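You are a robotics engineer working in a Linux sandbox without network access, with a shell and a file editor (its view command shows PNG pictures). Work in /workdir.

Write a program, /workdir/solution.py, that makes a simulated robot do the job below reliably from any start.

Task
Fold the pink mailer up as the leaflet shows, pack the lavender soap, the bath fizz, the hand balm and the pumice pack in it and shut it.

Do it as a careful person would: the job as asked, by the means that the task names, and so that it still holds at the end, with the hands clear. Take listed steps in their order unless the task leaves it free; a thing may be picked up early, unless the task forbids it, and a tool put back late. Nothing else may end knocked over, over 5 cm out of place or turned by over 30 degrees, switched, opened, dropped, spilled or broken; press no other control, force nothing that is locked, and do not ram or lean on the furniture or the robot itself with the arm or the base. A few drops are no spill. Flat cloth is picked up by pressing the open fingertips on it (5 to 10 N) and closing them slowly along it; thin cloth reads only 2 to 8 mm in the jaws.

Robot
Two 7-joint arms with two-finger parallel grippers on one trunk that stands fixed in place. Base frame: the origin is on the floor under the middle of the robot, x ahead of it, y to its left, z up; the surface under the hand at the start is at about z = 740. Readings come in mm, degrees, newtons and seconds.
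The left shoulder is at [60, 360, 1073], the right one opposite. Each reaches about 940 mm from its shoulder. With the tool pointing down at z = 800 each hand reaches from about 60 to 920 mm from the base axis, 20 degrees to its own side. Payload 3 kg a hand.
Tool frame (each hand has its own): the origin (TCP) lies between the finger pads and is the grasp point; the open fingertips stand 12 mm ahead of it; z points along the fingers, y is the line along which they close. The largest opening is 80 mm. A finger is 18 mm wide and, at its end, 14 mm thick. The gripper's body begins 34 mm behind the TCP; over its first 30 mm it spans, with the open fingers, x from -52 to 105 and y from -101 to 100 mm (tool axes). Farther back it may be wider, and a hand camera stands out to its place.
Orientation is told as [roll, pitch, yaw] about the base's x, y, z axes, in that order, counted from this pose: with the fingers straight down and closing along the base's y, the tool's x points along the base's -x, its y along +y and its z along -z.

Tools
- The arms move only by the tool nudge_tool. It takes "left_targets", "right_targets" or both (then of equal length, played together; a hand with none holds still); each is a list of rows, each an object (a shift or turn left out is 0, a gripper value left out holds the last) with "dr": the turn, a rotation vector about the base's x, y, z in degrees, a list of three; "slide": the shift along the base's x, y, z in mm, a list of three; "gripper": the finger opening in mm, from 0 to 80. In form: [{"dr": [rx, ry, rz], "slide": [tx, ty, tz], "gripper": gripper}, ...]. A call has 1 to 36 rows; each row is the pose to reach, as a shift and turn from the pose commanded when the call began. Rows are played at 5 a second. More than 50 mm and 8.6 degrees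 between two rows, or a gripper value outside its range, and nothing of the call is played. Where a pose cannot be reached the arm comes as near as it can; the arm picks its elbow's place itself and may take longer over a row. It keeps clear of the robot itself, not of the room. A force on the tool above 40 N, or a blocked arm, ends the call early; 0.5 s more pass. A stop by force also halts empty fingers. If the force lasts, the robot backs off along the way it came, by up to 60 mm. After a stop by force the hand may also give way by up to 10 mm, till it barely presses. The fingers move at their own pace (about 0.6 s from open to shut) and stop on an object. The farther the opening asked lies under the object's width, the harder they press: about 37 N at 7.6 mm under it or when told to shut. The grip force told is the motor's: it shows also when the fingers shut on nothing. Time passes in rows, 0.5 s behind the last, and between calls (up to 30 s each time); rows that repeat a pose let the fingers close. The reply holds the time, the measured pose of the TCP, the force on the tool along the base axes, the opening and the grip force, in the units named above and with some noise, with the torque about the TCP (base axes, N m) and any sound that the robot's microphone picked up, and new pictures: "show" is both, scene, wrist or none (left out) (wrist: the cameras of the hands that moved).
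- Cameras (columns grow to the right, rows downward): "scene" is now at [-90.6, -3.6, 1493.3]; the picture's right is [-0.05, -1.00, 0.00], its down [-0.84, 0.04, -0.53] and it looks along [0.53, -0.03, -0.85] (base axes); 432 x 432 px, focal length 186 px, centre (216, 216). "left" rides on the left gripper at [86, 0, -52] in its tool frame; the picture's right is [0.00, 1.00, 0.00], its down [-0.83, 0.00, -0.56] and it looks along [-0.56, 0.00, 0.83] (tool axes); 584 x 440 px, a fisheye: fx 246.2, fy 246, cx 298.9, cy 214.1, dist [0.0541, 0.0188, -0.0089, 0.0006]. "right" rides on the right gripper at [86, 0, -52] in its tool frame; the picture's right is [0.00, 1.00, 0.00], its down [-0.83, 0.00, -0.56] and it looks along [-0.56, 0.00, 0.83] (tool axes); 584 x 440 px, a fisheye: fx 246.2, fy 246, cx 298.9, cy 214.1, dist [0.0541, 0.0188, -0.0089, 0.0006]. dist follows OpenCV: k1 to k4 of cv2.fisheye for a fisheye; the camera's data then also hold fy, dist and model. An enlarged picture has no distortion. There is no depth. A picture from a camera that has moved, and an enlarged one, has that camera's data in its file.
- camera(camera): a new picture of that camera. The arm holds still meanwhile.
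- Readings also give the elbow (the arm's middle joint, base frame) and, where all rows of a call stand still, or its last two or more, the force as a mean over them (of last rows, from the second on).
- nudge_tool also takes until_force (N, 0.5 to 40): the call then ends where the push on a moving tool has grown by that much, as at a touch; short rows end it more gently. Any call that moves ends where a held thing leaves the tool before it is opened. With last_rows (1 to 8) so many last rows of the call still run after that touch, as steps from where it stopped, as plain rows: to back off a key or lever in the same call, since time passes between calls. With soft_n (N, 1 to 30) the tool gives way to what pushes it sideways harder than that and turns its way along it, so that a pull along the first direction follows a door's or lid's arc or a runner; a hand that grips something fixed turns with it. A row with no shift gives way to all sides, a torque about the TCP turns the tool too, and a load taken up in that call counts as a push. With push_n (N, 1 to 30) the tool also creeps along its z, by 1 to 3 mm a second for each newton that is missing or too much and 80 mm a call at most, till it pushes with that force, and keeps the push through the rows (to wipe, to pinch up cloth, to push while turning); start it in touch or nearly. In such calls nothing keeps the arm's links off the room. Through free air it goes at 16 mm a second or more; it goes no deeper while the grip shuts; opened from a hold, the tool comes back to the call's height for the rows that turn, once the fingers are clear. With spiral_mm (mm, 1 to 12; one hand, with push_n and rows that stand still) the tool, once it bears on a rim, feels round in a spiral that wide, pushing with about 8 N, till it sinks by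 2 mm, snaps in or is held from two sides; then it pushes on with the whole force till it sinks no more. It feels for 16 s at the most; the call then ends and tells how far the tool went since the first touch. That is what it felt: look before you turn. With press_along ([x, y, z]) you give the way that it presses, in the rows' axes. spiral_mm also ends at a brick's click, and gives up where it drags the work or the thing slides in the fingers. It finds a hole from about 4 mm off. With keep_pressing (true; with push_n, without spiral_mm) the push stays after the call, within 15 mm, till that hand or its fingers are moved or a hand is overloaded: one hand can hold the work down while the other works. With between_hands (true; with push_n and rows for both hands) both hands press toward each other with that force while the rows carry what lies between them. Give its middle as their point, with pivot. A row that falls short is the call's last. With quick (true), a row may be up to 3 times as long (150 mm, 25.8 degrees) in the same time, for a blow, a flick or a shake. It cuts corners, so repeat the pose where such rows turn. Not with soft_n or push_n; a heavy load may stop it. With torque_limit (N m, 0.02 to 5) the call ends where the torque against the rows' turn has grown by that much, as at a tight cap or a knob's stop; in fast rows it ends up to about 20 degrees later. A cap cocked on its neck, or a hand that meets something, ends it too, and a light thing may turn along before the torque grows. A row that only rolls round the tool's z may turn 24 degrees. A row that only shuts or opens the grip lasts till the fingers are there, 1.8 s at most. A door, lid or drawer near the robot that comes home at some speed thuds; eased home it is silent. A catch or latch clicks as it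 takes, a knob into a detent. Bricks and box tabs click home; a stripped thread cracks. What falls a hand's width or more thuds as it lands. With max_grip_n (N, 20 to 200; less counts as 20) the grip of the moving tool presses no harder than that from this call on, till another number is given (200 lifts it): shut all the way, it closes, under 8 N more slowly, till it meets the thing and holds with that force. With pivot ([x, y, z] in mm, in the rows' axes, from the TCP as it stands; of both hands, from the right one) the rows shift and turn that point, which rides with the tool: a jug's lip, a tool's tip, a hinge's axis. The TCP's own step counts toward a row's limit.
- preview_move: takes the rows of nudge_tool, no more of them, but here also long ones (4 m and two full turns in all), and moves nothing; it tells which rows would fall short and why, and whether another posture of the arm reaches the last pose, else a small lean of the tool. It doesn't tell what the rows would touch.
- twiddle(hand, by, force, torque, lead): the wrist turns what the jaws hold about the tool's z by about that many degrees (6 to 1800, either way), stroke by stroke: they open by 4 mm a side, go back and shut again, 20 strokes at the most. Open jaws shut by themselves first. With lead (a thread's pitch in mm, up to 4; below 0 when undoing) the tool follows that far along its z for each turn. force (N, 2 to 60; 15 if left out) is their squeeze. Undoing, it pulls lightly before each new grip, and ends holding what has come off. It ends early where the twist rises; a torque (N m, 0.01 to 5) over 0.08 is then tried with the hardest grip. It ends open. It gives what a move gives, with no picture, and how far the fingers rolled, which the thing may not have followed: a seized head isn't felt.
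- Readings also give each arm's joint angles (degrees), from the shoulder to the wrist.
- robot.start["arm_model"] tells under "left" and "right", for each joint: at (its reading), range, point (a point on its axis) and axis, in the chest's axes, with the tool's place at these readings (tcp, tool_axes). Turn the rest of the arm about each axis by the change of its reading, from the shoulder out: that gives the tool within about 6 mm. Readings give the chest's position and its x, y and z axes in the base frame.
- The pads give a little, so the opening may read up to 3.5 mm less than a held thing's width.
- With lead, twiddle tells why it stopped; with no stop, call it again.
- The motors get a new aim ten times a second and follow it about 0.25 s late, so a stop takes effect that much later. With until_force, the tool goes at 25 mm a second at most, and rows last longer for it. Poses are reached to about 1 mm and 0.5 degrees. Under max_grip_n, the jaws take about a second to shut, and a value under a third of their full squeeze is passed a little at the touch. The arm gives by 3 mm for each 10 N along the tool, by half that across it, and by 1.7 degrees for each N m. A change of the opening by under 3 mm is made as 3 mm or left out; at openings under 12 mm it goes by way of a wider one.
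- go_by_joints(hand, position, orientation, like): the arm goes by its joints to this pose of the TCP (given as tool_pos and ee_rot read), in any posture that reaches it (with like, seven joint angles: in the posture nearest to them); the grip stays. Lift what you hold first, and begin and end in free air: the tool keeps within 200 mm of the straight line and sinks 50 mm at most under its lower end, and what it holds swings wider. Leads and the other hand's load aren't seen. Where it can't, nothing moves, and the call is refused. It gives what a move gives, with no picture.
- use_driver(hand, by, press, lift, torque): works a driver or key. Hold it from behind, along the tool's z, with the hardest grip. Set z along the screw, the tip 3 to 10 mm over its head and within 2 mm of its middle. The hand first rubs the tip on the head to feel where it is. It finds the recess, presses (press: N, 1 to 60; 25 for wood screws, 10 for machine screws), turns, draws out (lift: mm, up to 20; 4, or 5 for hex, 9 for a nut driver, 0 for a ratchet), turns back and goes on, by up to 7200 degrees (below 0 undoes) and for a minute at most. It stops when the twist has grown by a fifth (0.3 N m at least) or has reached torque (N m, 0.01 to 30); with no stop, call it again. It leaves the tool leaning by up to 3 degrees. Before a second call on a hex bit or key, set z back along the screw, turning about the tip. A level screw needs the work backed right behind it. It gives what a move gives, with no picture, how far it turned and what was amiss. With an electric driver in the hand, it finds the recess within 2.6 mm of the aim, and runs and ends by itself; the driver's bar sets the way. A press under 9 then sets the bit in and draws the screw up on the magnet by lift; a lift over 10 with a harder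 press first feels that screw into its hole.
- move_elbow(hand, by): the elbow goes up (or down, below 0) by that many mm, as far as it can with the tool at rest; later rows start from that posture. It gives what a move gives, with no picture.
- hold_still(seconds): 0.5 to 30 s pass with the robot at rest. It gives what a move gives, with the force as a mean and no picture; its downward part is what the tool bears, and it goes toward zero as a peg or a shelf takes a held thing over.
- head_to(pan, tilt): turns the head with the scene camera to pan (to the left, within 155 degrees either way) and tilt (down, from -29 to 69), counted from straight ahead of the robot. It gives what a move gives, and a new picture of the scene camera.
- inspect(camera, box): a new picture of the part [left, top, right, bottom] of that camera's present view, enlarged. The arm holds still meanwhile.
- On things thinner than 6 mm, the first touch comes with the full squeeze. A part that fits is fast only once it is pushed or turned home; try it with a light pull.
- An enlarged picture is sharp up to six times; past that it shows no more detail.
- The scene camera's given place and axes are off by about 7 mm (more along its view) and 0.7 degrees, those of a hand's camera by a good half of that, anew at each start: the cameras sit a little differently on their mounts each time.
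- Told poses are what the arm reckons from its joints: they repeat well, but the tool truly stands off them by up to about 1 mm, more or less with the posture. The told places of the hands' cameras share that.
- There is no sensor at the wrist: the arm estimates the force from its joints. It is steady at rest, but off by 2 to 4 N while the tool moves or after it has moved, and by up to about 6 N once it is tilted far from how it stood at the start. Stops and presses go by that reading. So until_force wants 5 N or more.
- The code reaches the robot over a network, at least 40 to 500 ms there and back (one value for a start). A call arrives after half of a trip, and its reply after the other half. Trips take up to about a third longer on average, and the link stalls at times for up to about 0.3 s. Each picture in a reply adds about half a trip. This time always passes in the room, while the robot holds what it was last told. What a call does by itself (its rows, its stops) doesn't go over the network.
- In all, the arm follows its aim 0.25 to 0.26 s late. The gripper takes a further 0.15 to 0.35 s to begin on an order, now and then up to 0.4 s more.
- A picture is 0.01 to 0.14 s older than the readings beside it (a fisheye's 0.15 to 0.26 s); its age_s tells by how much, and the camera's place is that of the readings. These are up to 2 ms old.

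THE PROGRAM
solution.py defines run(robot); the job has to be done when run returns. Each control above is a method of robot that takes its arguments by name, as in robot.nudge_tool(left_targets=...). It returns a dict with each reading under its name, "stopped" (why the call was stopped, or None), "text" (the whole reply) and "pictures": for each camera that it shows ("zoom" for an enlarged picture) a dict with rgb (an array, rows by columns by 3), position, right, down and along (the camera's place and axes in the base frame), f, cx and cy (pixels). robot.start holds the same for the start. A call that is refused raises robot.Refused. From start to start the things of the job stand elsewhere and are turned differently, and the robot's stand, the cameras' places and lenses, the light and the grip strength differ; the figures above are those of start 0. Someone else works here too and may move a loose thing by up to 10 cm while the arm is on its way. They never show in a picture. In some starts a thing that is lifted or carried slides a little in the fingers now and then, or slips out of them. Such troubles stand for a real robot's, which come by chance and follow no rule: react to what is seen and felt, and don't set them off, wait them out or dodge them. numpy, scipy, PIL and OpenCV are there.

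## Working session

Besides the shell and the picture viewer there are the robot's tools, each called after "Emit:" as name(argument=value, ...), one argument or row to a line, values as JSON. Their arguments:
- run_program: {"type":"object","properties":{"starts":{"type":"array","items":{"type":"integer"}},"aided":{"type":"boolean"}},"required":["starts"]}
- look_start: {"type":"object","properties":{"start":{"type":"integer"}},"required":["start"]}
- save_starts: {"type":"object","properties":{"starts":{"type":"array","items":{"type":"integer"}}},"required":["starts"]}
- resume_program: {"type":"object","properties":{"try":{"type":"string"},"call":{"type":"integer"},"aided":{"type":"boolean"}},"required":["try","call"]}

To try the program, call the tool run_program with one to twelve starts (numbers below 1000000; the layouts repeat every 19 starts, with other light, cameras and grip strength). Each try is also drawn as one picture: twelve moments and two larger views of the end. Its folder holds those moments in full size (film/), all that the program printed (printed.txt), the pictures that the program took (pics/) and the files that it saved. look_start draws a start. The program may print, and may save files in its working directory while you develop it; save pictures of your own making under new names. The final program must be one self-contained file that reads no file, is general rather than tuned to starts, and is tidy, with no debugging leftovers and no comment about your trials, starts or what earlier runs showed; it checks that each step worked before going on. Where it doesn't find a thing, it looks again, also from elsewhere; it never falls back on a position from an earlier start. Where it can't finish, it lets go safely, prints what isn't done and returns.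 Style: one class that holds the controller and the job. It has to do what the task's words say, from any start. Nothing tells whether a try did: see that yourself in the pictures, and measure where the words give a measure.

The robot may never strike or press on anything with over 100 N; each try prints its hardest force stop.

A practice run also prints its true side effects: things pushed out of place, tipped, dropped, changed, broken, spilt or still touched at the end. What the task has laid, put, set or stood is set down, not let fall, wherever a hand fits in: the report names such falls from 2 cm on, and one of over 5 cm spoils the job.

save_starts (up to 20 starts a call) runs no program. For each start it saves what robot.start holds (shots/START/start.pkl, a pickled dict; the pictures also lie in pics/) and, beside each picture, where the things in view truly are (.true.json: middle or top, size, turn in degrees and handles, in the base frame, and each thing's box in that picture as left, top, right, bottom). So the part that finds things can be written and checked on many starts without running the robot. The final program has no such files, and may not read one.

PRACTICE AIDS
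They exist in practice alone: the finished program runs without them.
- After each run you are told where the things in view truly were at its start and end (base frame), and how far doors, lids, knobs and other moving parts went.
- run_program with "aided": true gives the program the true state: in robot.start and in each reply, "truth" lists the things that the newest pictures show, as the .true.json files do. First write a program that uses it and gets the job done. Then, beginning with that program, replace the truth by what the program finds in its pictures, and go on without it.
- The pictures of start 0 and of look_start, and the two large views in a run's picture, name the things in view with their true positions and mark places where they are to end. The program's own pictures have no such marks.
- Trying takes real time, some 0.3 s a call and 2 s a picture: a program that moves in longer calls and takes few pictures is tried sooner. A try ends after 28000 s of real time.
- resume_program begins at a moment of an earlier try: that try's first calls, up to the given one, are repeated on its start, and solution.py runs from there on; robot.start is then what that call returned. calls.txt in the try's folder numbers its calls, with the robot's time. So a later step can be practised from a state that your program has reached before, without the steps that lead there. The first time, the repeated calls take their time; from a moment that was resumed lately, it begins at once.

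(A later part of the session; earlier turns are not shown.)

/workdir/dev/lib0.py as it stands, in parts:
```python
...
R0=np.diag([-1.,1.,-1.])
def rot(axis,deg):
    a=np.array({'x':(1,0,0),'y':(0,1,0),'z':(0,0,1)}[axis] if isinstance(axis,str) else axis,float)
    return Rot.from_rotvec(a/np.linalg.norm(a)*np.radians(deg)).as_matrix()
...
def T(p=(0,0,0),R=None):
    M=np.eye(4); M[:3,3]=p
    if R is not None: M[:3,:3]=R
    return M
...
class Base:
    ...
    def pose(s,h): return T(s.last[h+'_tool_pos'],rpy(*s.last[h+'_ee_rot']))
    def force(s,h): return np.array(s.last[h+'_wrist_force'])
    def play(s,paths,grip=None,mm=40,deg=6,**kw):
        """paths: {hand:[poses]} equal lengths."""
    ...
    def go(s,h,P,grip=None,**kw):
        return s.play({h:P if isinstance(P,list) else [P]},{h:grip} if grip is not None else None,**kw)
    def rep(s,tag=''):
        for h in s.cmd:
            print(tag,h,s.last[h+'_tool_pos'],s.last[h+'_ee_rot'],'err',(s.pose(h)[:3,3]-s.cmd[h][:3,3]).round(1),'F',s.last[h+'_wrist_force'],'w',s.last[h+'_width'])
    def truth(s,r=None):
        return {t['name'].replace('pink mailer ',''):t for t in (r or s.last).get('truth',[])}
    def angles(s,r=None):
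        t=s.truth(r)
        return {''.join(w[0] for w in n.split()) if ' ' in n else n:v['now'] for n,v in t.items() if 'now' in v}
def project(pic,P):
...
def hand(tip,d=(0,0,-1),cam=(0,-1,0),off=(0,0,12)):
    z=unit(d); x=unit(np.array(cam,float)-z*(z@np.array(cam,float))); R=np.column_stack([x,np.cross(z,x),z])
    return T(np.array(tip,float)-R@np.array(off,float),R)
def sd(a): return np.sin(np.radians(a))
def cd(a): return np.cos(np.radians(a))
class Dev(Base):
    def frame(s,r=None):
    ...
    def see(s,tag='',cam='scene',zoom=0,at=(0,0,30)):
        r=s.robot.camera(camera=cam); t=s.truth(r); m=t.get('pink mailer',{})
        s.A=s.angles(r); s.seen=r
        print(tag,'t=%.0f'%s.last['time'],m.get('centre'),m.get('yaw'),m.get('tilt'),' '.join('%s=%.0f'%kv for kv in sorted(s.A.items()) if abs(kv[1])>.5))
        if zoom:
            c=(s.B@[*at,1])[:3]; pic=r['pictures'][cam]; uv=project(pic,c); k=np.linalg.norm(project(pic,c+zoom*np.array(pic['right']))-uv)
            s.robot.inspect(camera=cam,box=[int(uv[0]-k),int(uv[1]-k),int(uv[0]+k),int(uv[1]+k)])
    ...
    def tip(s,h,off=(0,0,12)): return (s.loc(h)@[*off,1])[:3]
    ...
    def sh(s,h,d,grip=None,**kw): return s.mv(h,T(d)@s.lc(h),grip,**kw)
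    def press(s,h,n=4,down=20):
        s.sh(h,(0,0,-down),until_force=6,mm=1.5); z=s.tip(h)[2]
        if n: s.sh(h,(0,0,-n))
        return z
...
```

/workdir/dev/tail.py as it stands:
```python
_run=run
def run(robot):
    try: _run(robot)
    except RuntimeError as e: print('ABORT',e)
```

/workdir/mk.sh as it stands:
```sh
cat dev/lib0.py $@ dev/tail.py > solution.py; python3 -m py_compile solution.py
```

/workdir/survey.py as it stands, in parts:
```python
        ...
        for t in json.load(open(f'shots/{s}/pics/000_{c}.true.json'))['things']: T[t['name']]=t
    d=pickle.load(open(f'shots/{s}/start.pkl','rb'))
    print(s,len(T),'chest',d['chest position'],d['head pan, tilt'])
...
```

Emit:
resume_program(
  try="024_start11",
  call=50,
  aided=true,
)

```text
start 11: the program ran to its end; ended at 199 s after 20 calls; force stops 1, the hardest at 42 N; side effects: gift box front is still touched; picture: runs/025_start11/film.png
truly, at the start (base frame, mm): pink mailer middle [482.0, -4.0, 741.0], turned -88.0 degrees; lavender soap middle [384.0, 219.0, 749.0], turned 143.0 degrees; pink mailer inside top [486.0, -4.0, 743.0], turned -88.0 degrees; bath fizz middle [403.0, 371.0, 749.0], turned -88.0 degrees; hand balm middle [430.0, -338.0, 749.0], turned -157.0 degrees; pumice pack middle [571.0, -418.0, 749.0], turned -167.0 degrees; pink mailer right inner wall middle [488.0, -195.0, 741.0], turned to -0.0 degrees (shut 90.0, open 0.0); pink mailer right wall top middle [487.0, -164.0, 741.0], turned to -0.0 degrees (shut 90.0, open 0.0); pink mailer right outer wall middle [486.0, -132.0, 741.0], turned to -0.0 degrees (shut 90.0, open 0.0); pink mailer left inner wall middle [476.0, 187.0, 741.0], turned to -0.0 degrees (shut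 90.0, open 0.0); pink mailer left wall top middle [477.0, 156.0, 741.0], turned to -0.0 degrees (shut 90.0, open 0.0); pink mailer right back ear middle [565.0, -119.0, 741.0], turned to 0.0 degrees (shut 90.0, open 0.0); pink mailer right front ear middle [407.0, -124.0, 741.0], turned to -0.0 degrees (shut 90.0, open 0.0); pink mailer left back ear middle [558.0, 116.0, 741.0], turned to 0.0 degrees (shut 90.0, open 0.0); pink mailer left outer wall middle [478.0, 123.0, 741.0], turned to -0.0 degrees (shut 90.0, open 0.0); pink mailer left lid wing middle [639.0, 109.0, 741.0], turned to 0.0 degrees (shut 90.0, open 0.0)
truly, at the end (base frame, mm): pink mailer middle [525.0, -2.0, 741.0], turned -88.0 degrees; lavender soap middle [384.0, 219.0, 749.0], turned 143.0 degrees; pink mailer inside top [529.0, -2.0, 743.0], turned -88.0 degrees; bath fizz middle [403.0, 371.0, 749.0], turned -88.0 degrees; hand balm middle [430.0, -338.0, 749.0], turned -157.0 degrees; pumice pack middle [571.0, -418.0, 749.0], turned -167.0 degrees; pink mailer front wall middle [497.0, -3.0, 759.0], turned to 141.9 degrees (shut 90.0, open 0.0); pink mailer back wall middle [606.0, 1.0, 743.0], turned to 2.7 degrees (shut 90.0, open 0.0); pink mailer left front ear middle [488.0, 113.0, 762.0], turned to -12.4 degrees (shut 90.0, open 0.0); pink mailer left outer wall middle [520.0, 125.0, 742.0], turned to 0.2 degrees (shut 90.0, open 0.0); pink mailer lid middle [685.0, 4.0, 744.0], turned to -3.3 degrees (shut 90.0, open 0.0); pink mailer left back ear middle [600.0, 118.0, 743.0], turned to 0.0 degrees (shut 90.0, open 0.0); pink mailer left wall top middle [519.0, 157.0, 742.0], turned to 0.0 degrees (shut 90.0, open 0.0); pink mailer right front ear middle [498.0, -120.0,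 762.0], turned to -12.4 degrees (shut 90.0, open 0.0); pink mailer left lid wing middle [681.0, 112.0, 744.0], turned to 0.0 degrees (shut 90.0, open 0.0); pink mailer right outer wall middle [531.0, -130.0, 742.0], turned to 0.2 degrees (shut 90.0, open 0.0)
truly, parts that move: pink mailer right inner wall turns from 90 (shut) to 0 (open) degrees: -0 at the start, -0 to -0 on the way, -0 at the end; pink mailer right wall top turns from 90 (shut) to 0 (open) degrees: -0 at the start, -0 to -0 on the way, -0 at the end; pink mailer right outer wall turns from 90 (shut) to 0 (open) degrees: -0 at the start, -0 to 0.6 on the way, 0.2 at the end; pink mailer left inner wall turns from 90 (shut) to 0 (open) degrees: -0 at the start, -0 to -0 on the way, -0 at the end; pink mailer left wall top turns from 90 (shut) to 0 (open) degrees: -0 at the start, -0 to -0 on the way, 0 at the end; pink mailer right back ear turns from 90 (shut) to 0 (open) degrees: 0 at the start, 0 to 0 on the way, 0 at the end; pink mailer right front ear turns from 90 (shut) to 0 (open) degrees: -0 at the start, -12.4 to -0 on the way, -12.4 at the end; pink mailer left back ear turns from 90 (shut) to 0 (open) degrees: 0 at the start, 0 to 0 on the way, 0 at the end
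a t=142 [510.0, -2.0, 746.0] -88.0 4 bw=6 fw=72 lid=-2
   124 F [-2.4  1.8] fw 123.3 bw 2.6 [512.0, -2.0, 741.0]
   back F [-0.6  0.9] fw 72.0 bw 2.6 [512.0, -2.0, 741.0]
   124 F [-2.3  1.5] fw 124.3 bw 2.6 [512.0, -2.0, 741.0]
   back F [0.1 0.6] fw 72.0 bw 2.6 [512.0, -2.0, 741.0]
   124 F [-2.   1.5] fw 125.1 bw 2.6 [512.0, -2.0, 741.0]
   dwell F [-2.6  1.6] fw 124.1 bw 2.6 [512.0, -2.0, 741.0]
   back F [1.3 0.8] fw 72.0 bw 2.6 [512.0, -2.0, 741.0]
   124 F [-3.2  2.1] fw 124.3 bw 2.6 [512.0, -2.0, 741.0]
   back F [0.4 0.6] fw 72.0 bw 2.6 [512.0, -2.0, 741.0]
   125 F [-1.4  2.3] fw 125.5 bw 2.6 [512.0, -2.0, 741.0]
   unheld F [-0.5  2.8] fw 125.6 bw 2.6 [513.0, -2.0, 741.0]
   150 F [-1.6 16.3] fw 140.5 bw 2.7 [519.0, -2.0, 741.0]
  note: stopped in row 5 (left hand): the force on the tool passed its limit at 42 N (the readings are from after the stop); the commanded pose is now the measured one
 left [494.9, 22.4, 780.2] [-0.5, -11.5, 2.5] err [0. 0. 0.] F [-0.4, -1.2, 4.5] w 0.0
 right [596.1, 21.5, 830.7] [-0.1, -26.2, -177.6] err [-0.6 -0.4 -0.4] F [2.1, -0.3, 1.0] w 80.1
[59.4, 31.5, -18.4, 131.1, 8.0, 10.5, 39.0] [11.8, 54.7, 28.7, 75.4, -9.9, 77.2, -144.1]
ABORT short
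```

```bash
cd /workdir; tail -2 runs/025_start11/calls.txt | tr '\n' ';'
cat > dev/e8.py <<'E'
def run(robot):
    b=Dev(robot); b.see('a',zoom=0); B=b.frame(b.seen)
    b.see('a',zoom=130)
    b.sh('left',(0,0,30),mm=5); b.sh('left',(0,-80,30),mm=10)
    b.see('end',zoom=130); print(b.A)
E
sh mk.sh dev/e8.py
```

```text
69 196.7 s nudge_tool;70 198.9 s nudge_tool;
```

Emit:
resume_program(
  try="025_start11",
  call=70,
  aided=true,
)

```text
start 11: the program ran to its end; ended at 206 s after 7 calls; force stops 1, the hardest at 42 N; side effects: none; picture: runs/026_start11/film.png
truly, at the start (base frame, mm): pink mailer middle [482.0, -4.0, 741.0], turned -88.0 degrees; lavender soap middle [384.0, 219.0, 749.0], turned 143.0 degrees; pink mailer inside top [486.0, -4.0, 743.0], turned -88.0 degrees; bath fizz middle [403.0, 371.0, 749.0], turned -88.0 degrees; hand balm middle [430.0, -338.0, 749.0], turned -157.0 degrees; pumice pack middle [571.0, -418.0, 749.0], turned -167.0 degrees; pink mailer right inner wall middle [488.0, -195.0, 741.0], turned to -0.0 degrees (shut 90.0, open 0.0); pink mailer right wall top middle [487.0, -164.0, 741.0], turned to -0.0 degrees (shut 90.0, open 0.0); pink mailer right outer wall middle [486.0, -132.0, 741.0], turned to -0.0 degrees (shut 90.0, open 0.0); pink mailer left inner wall middle [476.0, 187.0, 741.0], turned to -0.0 degrees (shut 90.0, open 0.0); pink mailer left wall top middle [477.0, 156.0, 741.0], turned to -0.0 degrees (shut 90.0, open 0.0); pink mailer right back ear middle [565.0, -119.0, 741.0], turned to 0.0 degrees (shut 90.0, open 0.0); pink mailer right front ear middle [407.0, -124.0, 741.0], turned to -0.0 degrees (shut 90.0, open 0.0); pink mailer left back ear middle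 [558.0, 116.0, 741.0], turned to 0.0 degrees (shut 90.0, open 0.0); pink mailer left outer wall middle [478.0, 123.0, 741.0], turned to -0.0 degrees (shut 90.0, open 0.0); pink mailer left lid wing middle [639.0, 109.0, 741.0], turned to 0.0 degrees (shut 90.0, open 0.0)
truly, at the end (base frame, mm): pink mailer middle [549.0, -3.0, 749.0], turned -86.0 degrees; lavender soap middle [384.0, 219.0, 749.0], turned 143.0 degrees; pink mailer inside top [553.0, -3.0, 750.0], turned -86.0 degrees; bath fizz middle [403.0, 371.0, 749.0], turned -88.0 degrees; hand balm middle [430.0, -338.0, 749.0], turned -157.0 degrees; pumice pack middle [571.0, -418.0, 749.0], turned -167.0 degrees; pink mailer back wall middle [629.0, 2.0, 742.0], turned to 7.9 degrees (shut 90.0, open 0.0); pink mailer front wall middle [498.0, -7.0, 784.0], turned to 81.9 degrees (shut 90.0, open 0.0); pink mailer left front ear middle [488.0, 110.0, 783.0], turned to -5.4 degrees (shut 90.0, open 0.0); pink mailer left back ear middle [620.0, 119.0, 742.0], turned to 0.0 degrees (shut 90.0, open 0.0); pink mailer left outer wall middle [541.0, 124.0, 749.0], turned to 0.2 degrees (shut 90.0, open 0.0); pink mailer lid middle [708.0, 7.0, 742.0], turned to -0.1 degrees (shut 90.0, open 0.0); pink mailer left lid wing middle [701.0, 115.0, 742.0], turned to 0.0 degrees (shut 90.0, open 0.0); pink mailer left wall top middle [538.0, 156.0, 749.0], turned to 0.0 degrees (shut 90.0, open 0.0); pink mailer right back ear middle [635.0, -115.0, 742.0], turned to 0.0 degrees (shut 90.0, open 0.0); pink mailer right front ear middle [504.0, -124.0, 783.0], turned to -5.4 degrees (shut 90.0, open 0.0)
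truly, parts that move: pink mailer right inner wall turns from 90 (shut) to 0 (open) degrees: -0 at the start, -0 to -0 on the way, -0 at the end; pink mailer right wall top turns from 90 (shut) to 0 (open) degrees: -0 at the start, -0 to -0 on the way, -0 at the end; pink mailer right outer wall turns from 90 (shut) to 0 (open) degrees: -0 at the start, -0 to 0.3 on the way, 0.1 at the end; pink mailer left inner wall turns from 90 (shut) to 0 (open) degrees: -0 at the start, -0 to -0 on the way, -0 at the end; pink mailer left wall top turns from 90 (shut) to 0 (open) degrees: -0 at the start, -0 to -0 on the way, 0 at the end; pink mailer right back ear turns from 90 (shut) to 0 (open) degrees: 0 at the start, 0 to 0 on the way, 0 at the end; pink mailer right front ear turns from 90 (shut) to 0 (open) degrees: -0 at the start, -12.4 to -0 on the way, -5.4 at the end; pink mailer left back ear turns from 90 (shut) to 0 (open) degrees: 0 at the start, 0 to 0 on the way, 0 at the end
a t=199 [525.0, -2.0, 741.0] -88.0 0 bw=3 fw=142 lfe=-12 lid=-3 rfe=-12
a t=199 [525.0, -2.0, 741.0] -88.0 0 bw=3 fw=142 lfe=-12 lid=-3 rfe=-12
end t=205 [549.0, -3.0, 749.0] -86.0 8 bw=8 fw=82 lfe=-5 rfe=-5
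{'bw': 7.9, 'fw': 81.9, 'lfe': -5.4, 'lbe': 0.0, 'low': 0.2, 'lid': -0.1, 'llw': 0.0, 'lwt': 0.0, 'rbe': 0.0, 'rfe': -5.4}
```

```bash
cd /workdir; cat > dev/top.py <<'E'
import sys,pickle; sys.path.insert(0,'dev')
from lib0 import *
ims=[]
for s in map(int,sys.argv[1:]):
    st=pickle.load(open(f'shots/{s}/start.pkl','rb')); p=st['pictures']['scene']
    xs=np.arange(1000,-100,-2.5); ys=np.arange(700,-700,-2.5)
    P=np.stack([*np.meshgrid(xs,ys,indexing='ij'),np.full((len(xs),len(ys)),740.)],-1)
    uv=project(p,P).astype(np.float32); im=cv2.remap(p['rgb'],uv[...,0],uv[...,1],cv2.INTER_CUBIC)[...,::-1].copy()
    for x in range(0,1001,100):
        r=int((1000-x)/2.5); cv2.putText(im,str(x),(0,r+4),0,.35,(0,255,255),1)
        for y in range(-600,601,100): cv2.circle(im,(int((700-y)/2.5),r),1,(0,0,255),-1)
    cv2.putText(im,str(s),(500,20),0,.6,(0,255,255),1); ims.append(im)
cv2.imwrite('pics/top.png',np.vstack([np.hstack(ims[i:i+3]) for i in range(0,len(ims),3)]))
E
python3 dev/top.py 11 10 0 7 14 16
```

```text
(no output)
```

View /workdir/pics/top.png

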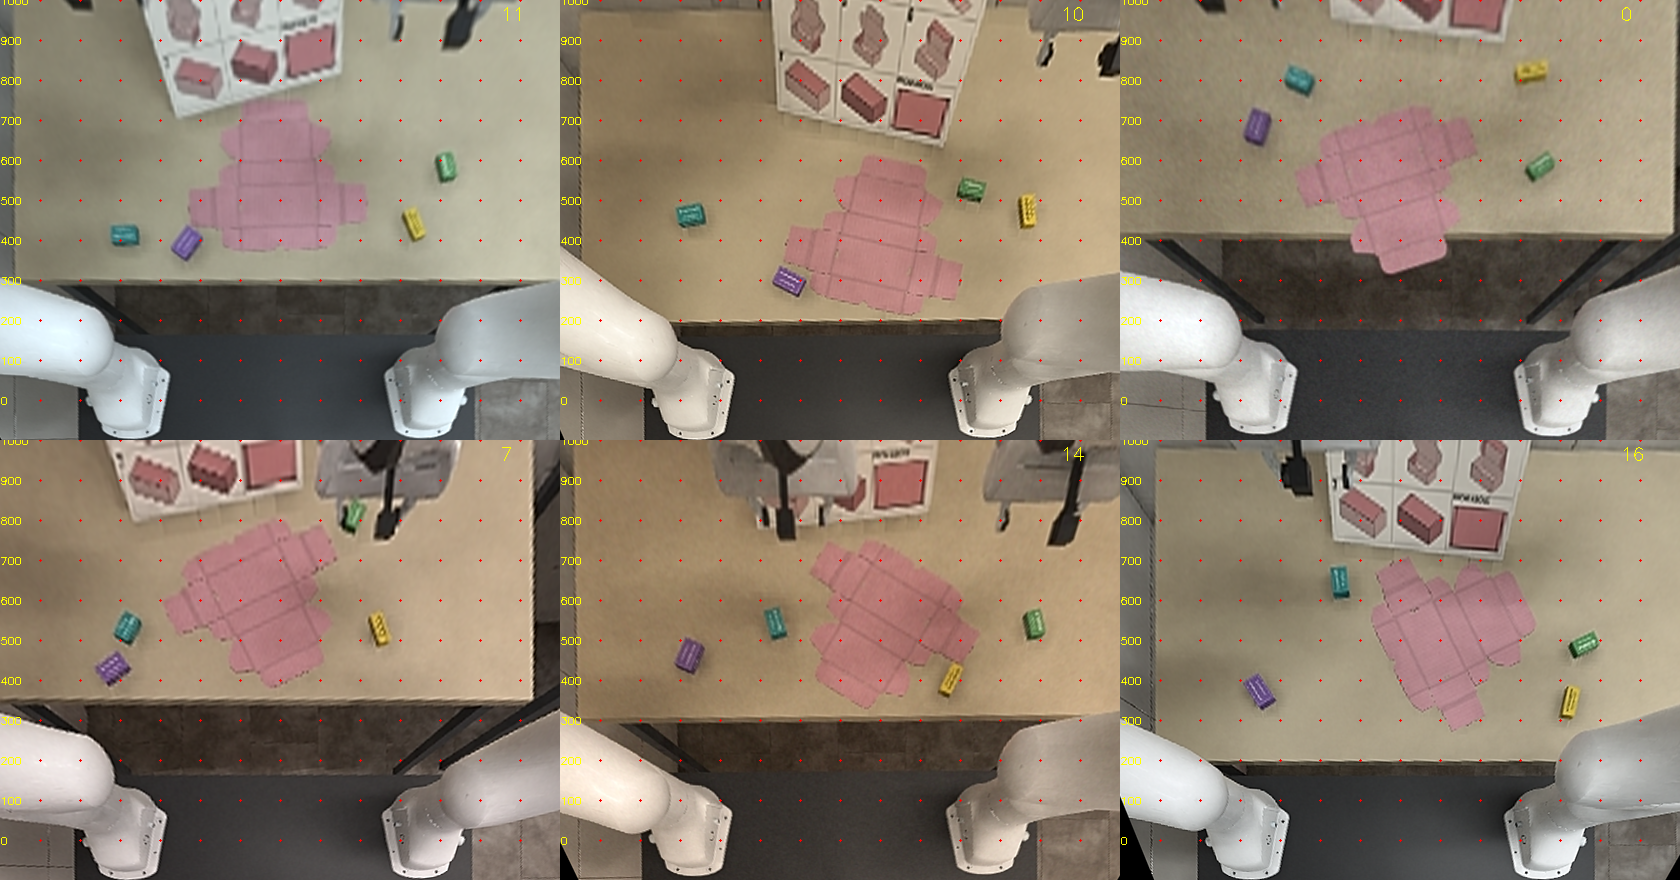

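```bash
cd /workdir; cat > dev/job.py <<'E'
ITEMS={'lavender soap':(70,44),'bath fizz':(62,40),'hand balm':(72,30),'pumice pack':(60,36)}
MX,MY=np.diag([-1.,1,1,1]),np.diag([1.,-1,1,1])
OTHER={'left':'right','right':'left'}
def wrap(a): return (a+180)%360-180
def down(x,y,z,yaw=0): return T((x,y,740+z+12),rot('z',yaw)@R0)
def yface(x,y,z,t): return hand((x,y,z),(0,sd(t),-cd(t)),cam=(-1,0,0),off=(0,14,12))
def xface(x,y,z,t,way=1,off=(-7.5,0,11.5)): return hand((x,y,z),(0,way*sd(t),-cd(t)),cam=(0,-way,0),off=off)
class Job(Dev):
    m=1
    def W(s,P): return s.B@(P if s.m>0 else MX@P@MY)
    def mv(s,h,P,grip=None,**kw): return s.go(h,[s.W(p) for p in P] if isinstance(P,list) else s.W(P),grip,**kw)
    def both(s,paths,grip=None,**kw): return s.play({h:[s.W(p) for p in v] for h,v in paths.items()},grip,**kw)
    def unW(s,P):
        L=np.linalg.inv(s.B)@P; return L if s.m>0 else MX@L@MY
    def lc(s,h): return s.unW(s.cmd[h])
    def loc(s,h): return s.unW(s.pose(h))
    def log(s,tag,h=None,off=(0,0,12)):
        A=s.angles(); m=s.truth().get('pink mailer',{})
        t='' if h is None else ' %s tip %s F %s w%.0f'%(h[0],s.tip(h,off).round().astype(int),((s.B[:3,:3].T@s.force(h))*[s.m,1,1]).round().astype(int),s.last[h+'_width'])
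        c=(np.linalg.inv(s.B)@[*m['centre'],1])[:3].round().astype(int) if m else ''
        print(tag+t,'box',c,'%.0f'%wrap(m['yaw']-s.yaw()) if m else '',' '.join('%s=%.0f'%kv for kv in sorted(A.items()) if abs(kv[1])>1.5))
    def yaw(s): return np.degrees(np.arctan2(s.B[1,0],s.B[0,0]))
    def frame(s,r=None):
        t=s.truth(r); m=t['pink mailer']; c=np.array(m['centre'][:2]); yaws=[]
        for n,a in (('front wall',0),('back wall',0),('lid',0),('left outer wall',90),('right outer wall',90),('left wall top',90),('right wall top',90)):
            if n in t: ax=t[n]['axis']; yaws.append((np.degrees(np.arctan2(ax[1],ax[0]))+a-m['yaw']+90)%180-90)
        yaw=m['yaw']+(np.clip(np.mean(yaws),-.5,.5) if yaws else 0); R=rot('z',yaw); cs=[c]
        for n,p in {'back wall':(0,51.6),'front wall':(0,-51.6),'left outer wall':(-98.3,0),'right outer wall':(98.3,0)}.items():
            if n in t: cs.append(t[n]['pivot'][:2]-R[:2,:2]@p)
        s.B=T([*np.mean(cs,0),740],R); return s.B
    def find(s,tag='',**kw):
        s.see(tag,**kw); s.frame(s.seen)
    def rest(s,h): return down(430,330 if h=='left' else -330,280)
    def park(s):
        t=s.truth()
        for h,side,names in (('left',1,list(ITEMS)[:2]),('right',-1,list(ITEMS)[2:])):
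            for n in names:
                x,y,_=t[n]['centre']; yaw=(t[n]['yaw']+90+side*20)%180-90-side*20
                if abs(y)>410: continue
                spots=[(px,side*470) for px in (480,570,660,750)]
                px,py=next(p for p in spots if all(np.hypot(*(np.array(t[k]['centre'][:2])-p))>88 for k in names if k!=n))
                s.go(h,[down(x,y,90,yaw),down(x,y,30,yaw),down(x,y,5,yaw)],grip=ITEMS[n][1]+24)
                s.go(h,s.cmd[h],grip=0,max_grip_n=20); w=s.last[h+'_width']
                s.go(h,[down(x,y,50,yaw),down(px,py,50),down(px,py,15),down(px,py,5.5)])
                s.go(h,s.cmd[h],grip=w+20); s.go(h,down(px,py,90)); t[n]['centre']=[px,py,749]; print('parked',n,w)
        s.play({h:[s.rest(h)] for h in OTHER})
    def drag(s,h,goal,n=10):
        turn_=wrap(np.degrees(np.arctan2(goal[1,0],goal[0,0]))-s.yaw())
        mid=-60 if h=='left' else 60
        yaw=(s.yaw()+90+turn_/2-mid+90)%180-90+mid-turn_/2
        c=(s.B@[0,30,0,1])[:2]; g=(goal@[0,30,0,1])[:2]
        s.go(h,[down(*c,100,yaw),down(*c,12,yaw)],grip=80)
        s.go(h,down(*c,-10,yaw),until_force=6,mm=2); z=s.pose(h)[2,3]-752; print('touch',z)
        s.go(h,down(*c,z-n*.4,yaw)); print(s.force(h))
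        s.go(h,down(*g,z-n*.4,yaw+turn_),mm=12,deg=4); print(s.force(h))
        s.go(h,down(*g,60,yaw+turn_))
    def front(s,F,K):
        X=-28; off=(0,14,12)
        hold=lambda y,z: xface(-10,y,z,26,-1,(0,0,12))
        s.both({K:[hold(70,90),hold(70,14)],F:[yface(X,-140,90,3),yface(X,-118,14,0)]},{F:0,K:80})
        s.press(K,7); s.frame()
        def P(a):
            r=161.6-5.5-a*.08; z=.5+r*sd(a)
            return yface(X,51.6-r*cd(a),z,min(1.8*(z-.5),20+.45*z,52))
        s.mv(F,[yface(X,-114,1.5,0),yface(X,-113,.5,0),P(0),P(0)],mm=4); s.log('0',F,off)
        s.mv(F,[P(a) for a in np.arange(0,5.1,.5)]+[P(a) for a in np.arange(6,28.1,1.5)],mm=4); s.log('28',F,off)
        y,z=(P(27)@[*off,1])[1:3]
        s.mv(F,[yface(X,y+d*.6,z-d*.8,52) for d in (4,8,12)],mm=4); s.log('in',F,off)
        Q=lambda a: yface(X,51.6-144*cd(a),144*sd(a),52)
        s.mv(F,[Q(a) for a in range(28,59,5)]); s.log('58',F,off)
        s.mv(F,[Q(a) for a in range(53,17,-5)]); s.log('18',F,off)
        s.sh(K,(0,0,40),mm=6); s.log('unheld',F,off); s.frame()
        t=38
        Q=lambda a: yface(X,-51.6-46*cd(a)-1.4*sd(a),1.4+46*sd(a)-1.4*cd(a),t)
        s.mv(K,hold(14,50))
        s.both({K:[hold(14,18),hold(14,-1)],F:[yface(X,-85,38,40),Q(50)]},mm=4); s.log('reheld',K); s.frame()
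        s.mv(F,[Q(a) for a in range(55,101,7)]); s.log('100',F,off)
        s.mv(F,[Q(a) for a in range(90,44,-9)]+[T((0,-40,20))@Q(45)]); s.log('rest',F,off); s.frame()
        def Q(a,r=47): return xface(X,-51.6-r*cd(a)-1.4*sd(a),1.4+r*sd(a)-1.4*cd(a),np.interp(a,[40,120],[33,36]))
        s.mv(F,[xface(X,-135,70,20),T((0,-20,0))@Q(42)])
        s.mv(F,[Q(a) for a in range(45,126,10)],mm=12); s.log('125',F)
        s.mv(K,[hold(14,30),hold(80,90)]); s.frame()
        s.mv(F,[Q(a,47-(a-125)*.2) for a in (130,135)]); s.log('135',F)
        s.sh(F,(0,0,-25),until_force=20,mm=2); s.log('pressed',F)
        s.sh(F,(0,0,-4)); s.log('pressed',F)
E
cat > dev/r.py <<'E'
def run(robot):
    b=Job(robot); b.frame(); b.park(); b.find('parked')
    b.drag('left',T((455,-70,740))); b.find('dragged')
    b.front('right','left'); b.see('end',zoom=200)
E
echo 'cat dev/lib0.py dev/job.py dev/r.py dev/tail.py > solution.py; python3 -m py_compile solution.py' > mk.sh; sh mk.sh
```

```text
(no output)
```

Emit:
run_program(
  starts=[11],
  aided=true,
)

```text
start 11: the program ran to its end; ended at 75 s after 28 calls; force stops 0; side effects: gift box front is still touched; gift box back is still touched; picture: runs/027_start11/film.png
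truly, at the start (base frame, mm): pink mailer middle [482.0, -4.0, 741.0], turned -88.0 degrees; lavender soap middle [384.0, 219.0, 749.0], turned 143.0 degrees; pink mailer inside top [486.0, -4.0, 743.0], turned -88.0 degrees; bath fizz middle [403.0, 371.0, 749.0], turned -88.0 degrees; hand balm middle [430.0, -338.0, 749.0], turned -157.0 degrees; pumice pack middle [571.0, -418.0, 749.0], turned -167.0 degrees; pink mailer right inner wall middle [488.0, -195.0, 741.0], turned to -0.0 degrees (shut 90.0, open 0.0); pink mailer right wall top middle [487.0, -164.0, 741.0], turned to -0.0 degrees (shut 90.0, open 0.0); pink mailer right outer wall middle [486.0, -132.0, 741.0], turned to -0.0 degrees (shut 90.0, open 0.0); pink mailer left inner wall middle [476.0, 187.0, 741.0], turned to -0.0 degrees (shut 90.0, open 0.0); pink mailer left wall top middle [477.0, 156.0, 741.0], turned to -0.0 degrees (shut 90.0, open 0.0); pink mailer right back ear middle [565.0, -119.0, 741.0], turned to 0.0 degrees (shut 90.0, open 0.0); pink mailer right front ear middle [407.0, -124.0, 741.0], turned to -0.0 degrees (shut 90.0, open 0.0); pink mailer left back ear middle [558.0, 116.0, 741.0], turned to 0.0 degrees (shut 90.0, open 0.0); pink mailer left outer wall middle [478.0, 123.0, 741.0], turned to -0.0 degrees (shut 90.0, open 0.0); pink mailer left lid wing middle [639.0, 109.0, 741.0], turned to 0.0 degrees (shut 90.0, open 0.0)
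truly, at the end (base frame, mm): pink mailer middle [448.0, -38.0, 755.0], turned -73.0 degrees; lavender soap middle [479.0, 470.0, 749.0], turned -180.0 degrees; pink mailer inside top [452.0, -37.0, 755.0], turned -73.0 degrees; bath fizz middle [569.0, 470.0, 749.0], turned 0.0 degrees; hand balm middle [481.0, -470.0, 749.0], turned 180.0 degrees; pumice pack middle [571.0, -418.0, 749.0], turned -167.0 degrees; pink mailer back wall middle [523.0, -15.0, 742.0], turned to 14.6 degrees (shut 90.0, open 0.0); pink mailer front wall middle [374.0, -60.0, 778.0], turned to 6.6 degrees (shut 90.0, open 0.0); pink mailer lid middle [598.0, 9.0, 741.0], turned to 0.2 degrees (shut 90.0, open 0.0); pink mailer left front ear middle [341.0, 52.0, 778.0], turned to 0.0 degrees (shut 90.0, open 0.0); pink mailer left back ear middle [487.0, 97.0, 742.0], turned to 0.0 degrees (shut 90.0, open 0.0); pink mailer right back ear middle [556.0, -127.0, 742.0], turned to 0.0 degrees (shut 90.0, open 0.0); pink mailer left lid wing middle [567.0, 112.0, 742.0], turned to 0.0 degrees (shut 90.0, open 0.0); pink mailer left outer wall middle [410.0, 84.0, 755.0], turned to 1.0 degrees (shut 90.0, open 0.0); pink mailer right lid wing middle [630.0, -95.0, 742.0], turned to 0.0 degrees (shut 90.0, open 0.0); pink mailer right front ear middle [410.0, -172.0, 778.0], turned to 0.0 degrees (shut 90.0, open 0.0)
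truly, parts that move: pink mailer right inner wall turns from 90 (shut) to 0 (open) degrees: -0 at the start, -0 to -0 on the way, -0 at the end; pink mailer right wall top turns from 90 (shut) to 0 (open) degrees: -0 at the start, -0 to -0 on the way, -0 at the end; pink mailer right outer wall turns from 90 (shut) to 0 (open) degrees: -0 at the start, -0 to -0 on the way, 0 at the end; pink mailer left inner wall turns from 90 (shut) to 0 (open) degrees: -0 at the start, -0 to -0 on the way, -0 at the end; pink mailer left wall top turns from 90 (shut) to 0 (open) degrees: -0 at the start, -0 to -0 on the way, -0 at the end; pink mailer right back ear turns from 90 (shut) to 0 (open) degrees: 0 at the start, 0 to 0 on the way, 0 at the end; pink mailer right front ear turns from 90 (shut) to 0 (open) degrees: -0 at the start, -0 to -0 on the way, 0 at the end; pink mailer left back ear turns from 90 (shut) to 0 (open) degrees: 0 at the start, 0 to 0 on the way, 0 at the end
parked lavender soap 43.8
parked bath fizz 39.0
parked hand balm 29.1
parked t=39 [482.0, -4.0, 741.0] -88.0 0 
touch 3.6000000000000227
[-1.4 -1.3  9.7]
[ 0.7 -0.3 10.9]
dragged t=58 [442.0, -39.0, 742.0] -73.0 0 
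0 r tip [ -28 -107    1] F [ 0 -5  2] w0 box [-1  2  2] 0 
  note: right hand out of reach, approached as far as the arm can: row 21 (row 21: the arm would meet the robot's body; short by 3.0 mm and 2.0 degrees)
 left [515.0, -7.2, 758.0] [0.0, -25.3, -163.1] err [3.3 0.2 6.9] F [1.0, 1.8, 15.2] w 79.8
 right [323.4, -45.7, 789.1] [42.1, 0.1, -73.2] err [0. 0. 0.] F [-5.1, -2.9, -0.3] w 0.0
[34.6, 43.0, -0.3, 102.9, 24.9, 53.3, -147.1] [-41.1, -58.9, 123.6, 142.2, 157.2, 9.4, 18.5]
ABORT short
```

```bash
cd /workdir; cat runs/027_start11/calls.txt | tr '\n' ';' | sed 's/nudge_tool/n/g'; python3 - <<'E'
import re
s=open('dev/job.py').read()
a=s.index('    def drag'); b=s.index('    def front')
s=s[:a]+'''    def drag(s,goal,n=8,X=128):
        turn_=wrap(np.degrees(np.arctan2(goal[1,0],goal[0,0]))-s.yaw())
        def at(t): return T(s.B[:3,3]+(goal-s.B)[:3,3]*t,rot('z',s.yaw()+turn_*t))
        side=np.sign(at(.5)[1,0]); pts={'left':[side*X,0,0,1],'right':[-side*X,0,0,1]}
        P=lambda h,t,z: down(*(at(t)@pts[h])[:2],z)
        s.play({h:[P(h,0,100),P(h,0,10)] for h in pts},{'left':0,'right':0}); z={}
        for h in pts:
            s.go(h,P(h,0,-10),until_force=6,mm=2); z[h]=s.pose(h)[2,3]-752
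        s.play({h:[P(h,0,z[h]-n*.4)] for h in pts}); print(z,s.force('left'),s.force('right'))
        s.play({h:[P(h,t,z[h]-n*.4) for t in np.linspace(0,1,12)] for h in pts},mm=12); print(s.force('left'),s.force('right'))
        s.play({h:[P(h,1,60)] for h in pts})
'''+s[b:]
open('dev/job.py','w').write(s)
E
cat > dev/r.py <<'E'
def run(robot):
    b=Job(robot); b.find('parked')
    b.drag(T((-40,-50,0))@b.B); b.play({h:[b.rest(h)] for h in OTHER}); b.find('dragged')
    b.drag(T((455,-70,740))); b.play({h:[b.rest(h)] for h in OTHER}); b.find('dragged')
    if abs(b.yaw())>25: return
    b.front('right','left'); b.see('end',zoom=200)
E
sh mk.sh
```

```text
1 2.7 s n;2 4.8 s n;3 7.8 s n;4 9.3 s n;5 10.9 s n;6 15.3 s n;7 17.6 s n;8 22.2 s n;9 23.7 s n;10 25.1 s n;11 28.0 s n;12 30.5 s n;13 32.9 s n;14 34.4 s n;15 35.8 s n;16 38.8 s n;17 39.2 s camera;18 47.6 s n;19 49.8 s n;20 50.9 s n;21 56.4 s n;22 57.6 s n;23 57.9 s camera;24 63.8 s n;25 66.1 s n;26 67.1 s n;27 69.8 s n;28 74.8 s n;
```

Emit:
resume_program(
  try="027_start11",
  call=17,
  aided=true,
)

```text
start 11: the program ran to its end; ended at 67 s after 14 calls; force stops 1, the hardest at 40 N; side effects: gift box right side is still touched; picture: runs/028_start11/film.png
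truly, at the start (base frame, mm): pink mailer middle [482.0, -4.0, 741.0], turned -88.0 degrees; lavender soap middle [384.0, 219.0, 749.0], turned 143.0 degrees; pink mailer inside top [486.0, -4.0, 743.0], turned -88.0 degrees; bath fizz middle [403.0, 371.0, 749.0], turned -88.0 degrees; hand balm middle [430.0, -338.0, 749.0], turned -157.0 degrees; pumice pack middle [571.0, -418.0, 749.0], turned -167.0 degrees; pink mailer right inner wall middle [488.0, -195.0, 741.0], turned to -0.0 degrees (shut 90.0, open 0.0); pink mailer right wall top middle [487.0, -164.0, 741.0], turned to -0.0 degrees (shut 90.0, open 0.0); pink mailer right outer wall middle [486.0, -132.0, 741.0], turned to -0.0 degrees (shut 90.0, open 0.0); pink mailer left inner wall middle [476.0, 187.0, 741.0], turned to -0.0 degrees (shut 90.0, open 0.0); pink mailer left wall top middle [477.0, 156.0, 741.0], turned to -0.0 degrees (shut 90.0, open 0.0); pink mailer right back ear middle [565.0, -119.0, 741.0], turned to 0.0 degrees (shut 90.0, open 0.0); pink mailer right front ear middle [407.0, -124.0, 741.0], turned to -0.0 degrees (shut 90.0, open 0.0); pink mailer left back ear middle [558.0, 116.0, 741.0], turned to 0.0 degrees (shut 90.0, open 0.0); pink mailer left outer wall middle [478.0, 123.0, 741.0], turned to -0.0 degrees (shut 90.0, open 0.0); pink mailer left lid wing middle [639.0, 109.0, 741.0], turned to 0.0 degrees (shut 90.0, open 0.0)
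truly, at the end (base frame, mm): pink mailer middle [446.0, -51.0, 742.0], turned -88.0 degrees; lavender soap middle [479.0, 470.0, 749.0], turned -180.0 degrees; pink mailer inside top [450.0, -51.0, 743.0], turned -88.0 degrees; bath fizz middle [569.0, 470.0, 749.0], turned 0.0 degrees; hand balm middle [481.0, -470.0, 749.0], turned 180.0 degrees; pumice pack middle [571.0, -418.0, 749.0], turned -167.0 degrees; pink mailer right outer wall middle [451.0, -179.0, 742.0], turned to 0.0 degrees (shut 90.0, open 0.0); pink mailer left outer wall middle [441.0, 76.0, 742.0], turned to -0.0 degrees (shut 90.0, open 0.0); pink mailer left wall top middle [439.0, 108.0, 742.0], turned to 0.1 degrees (shut 90.0, open 0.0); pink mailer right wall top middle [453.0, -211.0, 742.0], turned to 0.1 degrees (shut 90.0, open 0.0); pink mailer left inner wall middle [438.0, 140.0, 742.0], turned to -0.0 degrees (shut 90.0, open 0.0); pink mailer right inner wall middle [454.0, -242.0, 742.0], turned to -0.0 degrees (shut 90.0, open 0.0); pink mailer left back ear middle [520.0, 69.0, 742.0], turned to 0.0 degrees (shut 90.0, open 0.0); pink mailer right back ear middle [530.0, -165.0, 742.0], turned to 0.0 degrees (shut 90.0, open 0.0); pink mailer right front ear middle [372.0, -172.0, 742.0], turned to 0.0 degrees (shut 90.0, open 0.0); pink mailer left front ear middle [362.0, 63.0, 742.0], turned to 0.0 degrees (shut 90.0, open 0.0)
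truly, parts that move: pink mailer right inner wall turns from 90 (shut) to 0 (open) degrees: -0 at the start, -0 to -0 on the way, -0 at the end; pink mailer right wall top turns from 90 (shut) to 0 (open) degrees: -0 at the start, -0 to 0.1 on the way, 0.1 at the end; pink mailer right outer wall turns from 90 (shut) to 0 (open) degrees: -0 at the start, -0 to -0 on the way, 0 at the end; pink mailer left inner wall turns from 90 (shut) to 0 (open) degrees: -0 at the start, -0 to -0 on the way, -0 at the end; pink mailer left wall top turns from 90 (shut) to 0 (open) degrees: -0 at the start, -0 to 0.1 on the way, 0.1 at the end; pink mailer right back ear turns from 90 (shut) to 0 (open) degrees: 0 at the start, 0 to 0 on the way, 0 at the end; pink mailer right front ear turns from 90 (shut) to 0 (open) degrees: -0 at the start, -0 to -0 on the way, 0 at the end; pink mailer left back ear turns from 90 (shut) to 0 (open) degrees: 0 at the start, 0 to 0 on the way, 0 at the end
parked t=39 [482.0, -4.0, 741.0] -88.0 0 
{'left': np.float64(3.3999999999999773), 'right': np.float64(3.2999999999999545)} [-3.3  0.   8.8] [-0.7 -3.1  9.3]
[2.5 3.3 7.5] [2.5 0.5 7.4]
dragged t=56 [448.0, -51.0, 742.0] -89.0 0 
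{'left': np.float64(3.5), 'right': np.float64(3.2999999999999545)} [-1.9  1.5  9.9] [ 0.  -1.1  9.2]
  note: stopped in row 3 (right hand): the force on the tool passed its limit at 40 N (the readings are from after the stop); the commanded pose is now the measured one
 left [443.4, 77.5, 755.8] [0.1, 0.0, 0.1] err [0. 0. 0.] F [-0.6, -1.4, 1.4] w 0.0
 right [453.1, -178.9, 755.4] [0.0, 0.0, -0.1] err [0. 0. 0.] F [-1.9, -0.6, 0.2] w 0.0
[35.4, 27.2, 0.7, 139.2, -1.6, 13.7, 37.7] [13.8, 24.3, 7.3, 146.6, -18.0, 9.8, 38.3]
ABORT short
```

```bash
cd /workdir; python3 - <<'E'
s=open('dev/job.py').read()
s=s.replace("P=lambda h,t,z: down(*(at(t)@pts[h])[:2],z)","P=lambda h,t,z: hand((at(t)@pts[h])[:3]+[0,0,z],(sd(12),0,-cd(12)),(-1,0,0))")
open('dev/job.py','w').write(s)
E
cat > dev/r.py <<'E'
def run(robot):
    b=Job(robot); b.find('parked')
    b.drag(T((455,-70,740))); b.play({h:[b.rest(h)] for h in OTHER}); b.find('dragged')
    if abs(b.yaw())>25: return
    b.front('right','left'); b.see('end',zoom=200)
E
sh mk.sh
```

```text
(no output)
```

Emit:
resume_program(
  try="027_start11",
  call=17,
  aided=true,
)

```text
start 11: the program ran to its end; ended at 61 s after 9 calls; force stops 0; side effects: none; picture: runs/029_start11/film.png
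truly, at the start (base frame, mm): pink mailer middle [482.0, -4.0, 741.0], turned -88.0 degrees; lavender soap middle [384.0, 219.0, 749.0], turned 143.0 degrees; pink mailer inside top [486.0, -4.0, 743.0], turned -88.0 degrees; bath fizz middle [403.0, 371.0, 749.0], turned -88.0 degrees; hand balm middle [430.0, -338.0, 749.0], turned -157.0 degrees; pumice pack middle [571.0, -418.0, 749.0], turned -167.0 degrees; pink mailer right inner wall middle [488.0, -195.0, 741.0], turned to -0.0 degrees (shut 90.0, open 0.0); pink mailer right wall top middle [487.0, -164.0, 741.0], turned to -0.0 degrees (shut 90.0, open 0.0); pink mailer right outer wall middle [486.0, -132.0, 741.0], turned to -0.0 degrees (shut 90.0, open 0.0); pink mailer left inner wall middle [476.0, 187.0, 741.0], turned to -0.0 degrees (shut 90.0, open 0.0); pink mailer left wall top middle [477.0, 156.0, 741.0], turned to -0.0 degrees (shut 90.0, open 0.0); pink mailer right back ear middle [565.0, -119.0, 741.0], turned to 0.0 degrees (shut 90.0, open 0.0); pink mailer right front ear middle [407.0, -124.0, 741.0], turned to -0.0 degrees (shut 90.0, open 0.0); pink mailer left back ear middle [558.0, 116.0, 741.0], turned to 0.0 degrees (shut 90.0, open 0.0); pink mailer left outer wall middle [478.0, 123.0, 741.0], turned to -0.0 degrees (shut 90.0, open 0.0); pink mailer left lid wing middle [639.0, 109.0, 741.0], turned to 0.0 degrees (shut 90.0, open 0.0)
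truly, at the end (base frame, mm): pink mailer middle [460.0, -24.0, 742.0], turned -26.0 degrees; lavender soap middle [479.0, 470.0, 749.0], turned -180.0 degrees; pink mailer inside top [462.0, -21.0, 743.0], turned -26.0 degrees; bath fizz middle [569.0, 470.0, 749.0], turned 0.0 degrees; hand balm middle [481.0, -470.0, 749.0], turned 180.0 degrees; pumice pack middle [571.0, -418.0, 749.0], turned -167.0 degrees; pink mailer left lid wing middle [434.0, 167.0, 742.0], turned to 0.0 degrees (shut 90.0, open 0.0); pink mailer tuck flap middle [564.0, 186.0, 741.0], turned to 0.0 degrees (shut 90.0, open 0.0); pink mailer right front ear middle [531.0, -147.0, 742.0], turned to 0.0 degrees (shut 90.0, open 0.0); pink mailer front wall middle [425.0, -96.0, 742.0], turned to -0.0 degrees (shut 90.0, open 0.0); pink mailer lid middle [531.0, 119.0, 742.0], turned to -0.0 degrees (shut 90.0, open 0.0); pink mailer left back ear middle [390.0, 98.0, 742.0], turned to 0.0 degrees (shut 90.0, open 0.0); pink mailer right outer wall middle [575.0, -81.0, 742.0], turned to -0.0 degrees (shut 90.0, open 0.0); pink mailer back wall middle [496.0, 48.0, 742.0], turned to -0.0 degrees (shut 90.0, open 0.0); pink mailer right wall top middle [604.0, -95.0, 742.0], turned to 0.1 degrees (shut 90.0, open 0.0); pink mailer right inner wall middle [632.0, -109.0, 742.0], turned to 0.0 degrees (shut 90.0, open 0.0)
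truly, parts that move: pink mailer right inner wall turns from 90 (shut) to 0 (open) degrees: -0 at the start, -0 to -0 on the way, 0 at the end; pink mailer right wall top turns from 90 (shut) to 0 (open) degrees: -0 at the start, -0 to 0.1 on the way, 0.1 at the end; pink mailer right outer wall turns from 90 (shut) to 0 (open) degrees: -0 at the start, -0 to -0 on the way, -0 at the end; pink mailer left inner wall turns from 90 (shut) to 0 (open) degrees: -0 at the start, -0 to -0 on the way, 0 at the end; pink mailer left wall top turns from 90 (shut) to 0 (open) degrees: -0 at the start, -0 to 0.1 on the way, 0.1 at the end; pink mailer right back ear turns from 90 (shut) to 0 (open) degrees: 0 at the start, 0 to 0 on the way, 0 at the end; pink mailer right front ear turns from 90 (shut) to 0 (open) degrees: -0 at the start, -0 to -0 on the way, 0 at the end; pink mailer left back ear turns from 90 (shut) to 0 (open) degrees: 0 at the start, 0 to 0 on the way, 0 at the end
parked t=39 [482.0, -4.0, 741.0] -88.0 0 
{'left': np.float64(4.899999999999977), 'right': np.float64(4.600000000000023)} [-1.4  0.3  9.1] [-2.3 -2.6 11.2]
[0.9 4.9 9.4] [-0.4 -2.7  9.5]
dragged t=60 [460.0, -24.0, 742.0] -26.0 0
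```

```bash
cd /workdir; python3 - <<'E'
s=open('dev/job.py').read()
a=s.index('    def drag'); b=s.index('    def front')
s=s[:a]+'''    def drag(s,goal):
        turn_=wrap(np.degrees(np.arctan2(goal[1,0],goal[0,0]))-s.yaw())
        def at(t): return T(s.B[:3,3]+(goal-s.B)[:3,3]*t,rot('z',s.yaw()+turn_*t))
        side=np.sign(at(.5)[1,0]); sides={'left':side,'right':-side}
        def P(h,t,z,gap=1.5):
            B=at(t); N=np.array([[.502*sides[h],.865],[.839*sides[h],-.544]])
            c=np.linalg.solve(N,np.array([151.2,30.3])+gap+np.abs(N@B[:2,:2].T)@[9,14])
            return down(*(B@[*c,0,1])[:2],z)
        s.play({h:[P(h,0,100,8),P(h,0,10,8)] for h in sides},{'left':0,'right':0})
        s.play({h:[P(h,0,1,8),P(h,0,1,8),P(h,0,1)] for h in sides},mm=3)
        s.play({h:[P(h,t,1) for t in np.linspace(0,1,12)] for h in sides},mm=12); s.rep()
        s.play({h:[P(h,1,1,5),P(h,1,60,8)] for h in sides})
'''+s[b:]
open('dev/job.py','w').write(s)
E
sh mk.sh
```

```text
(no output)
```

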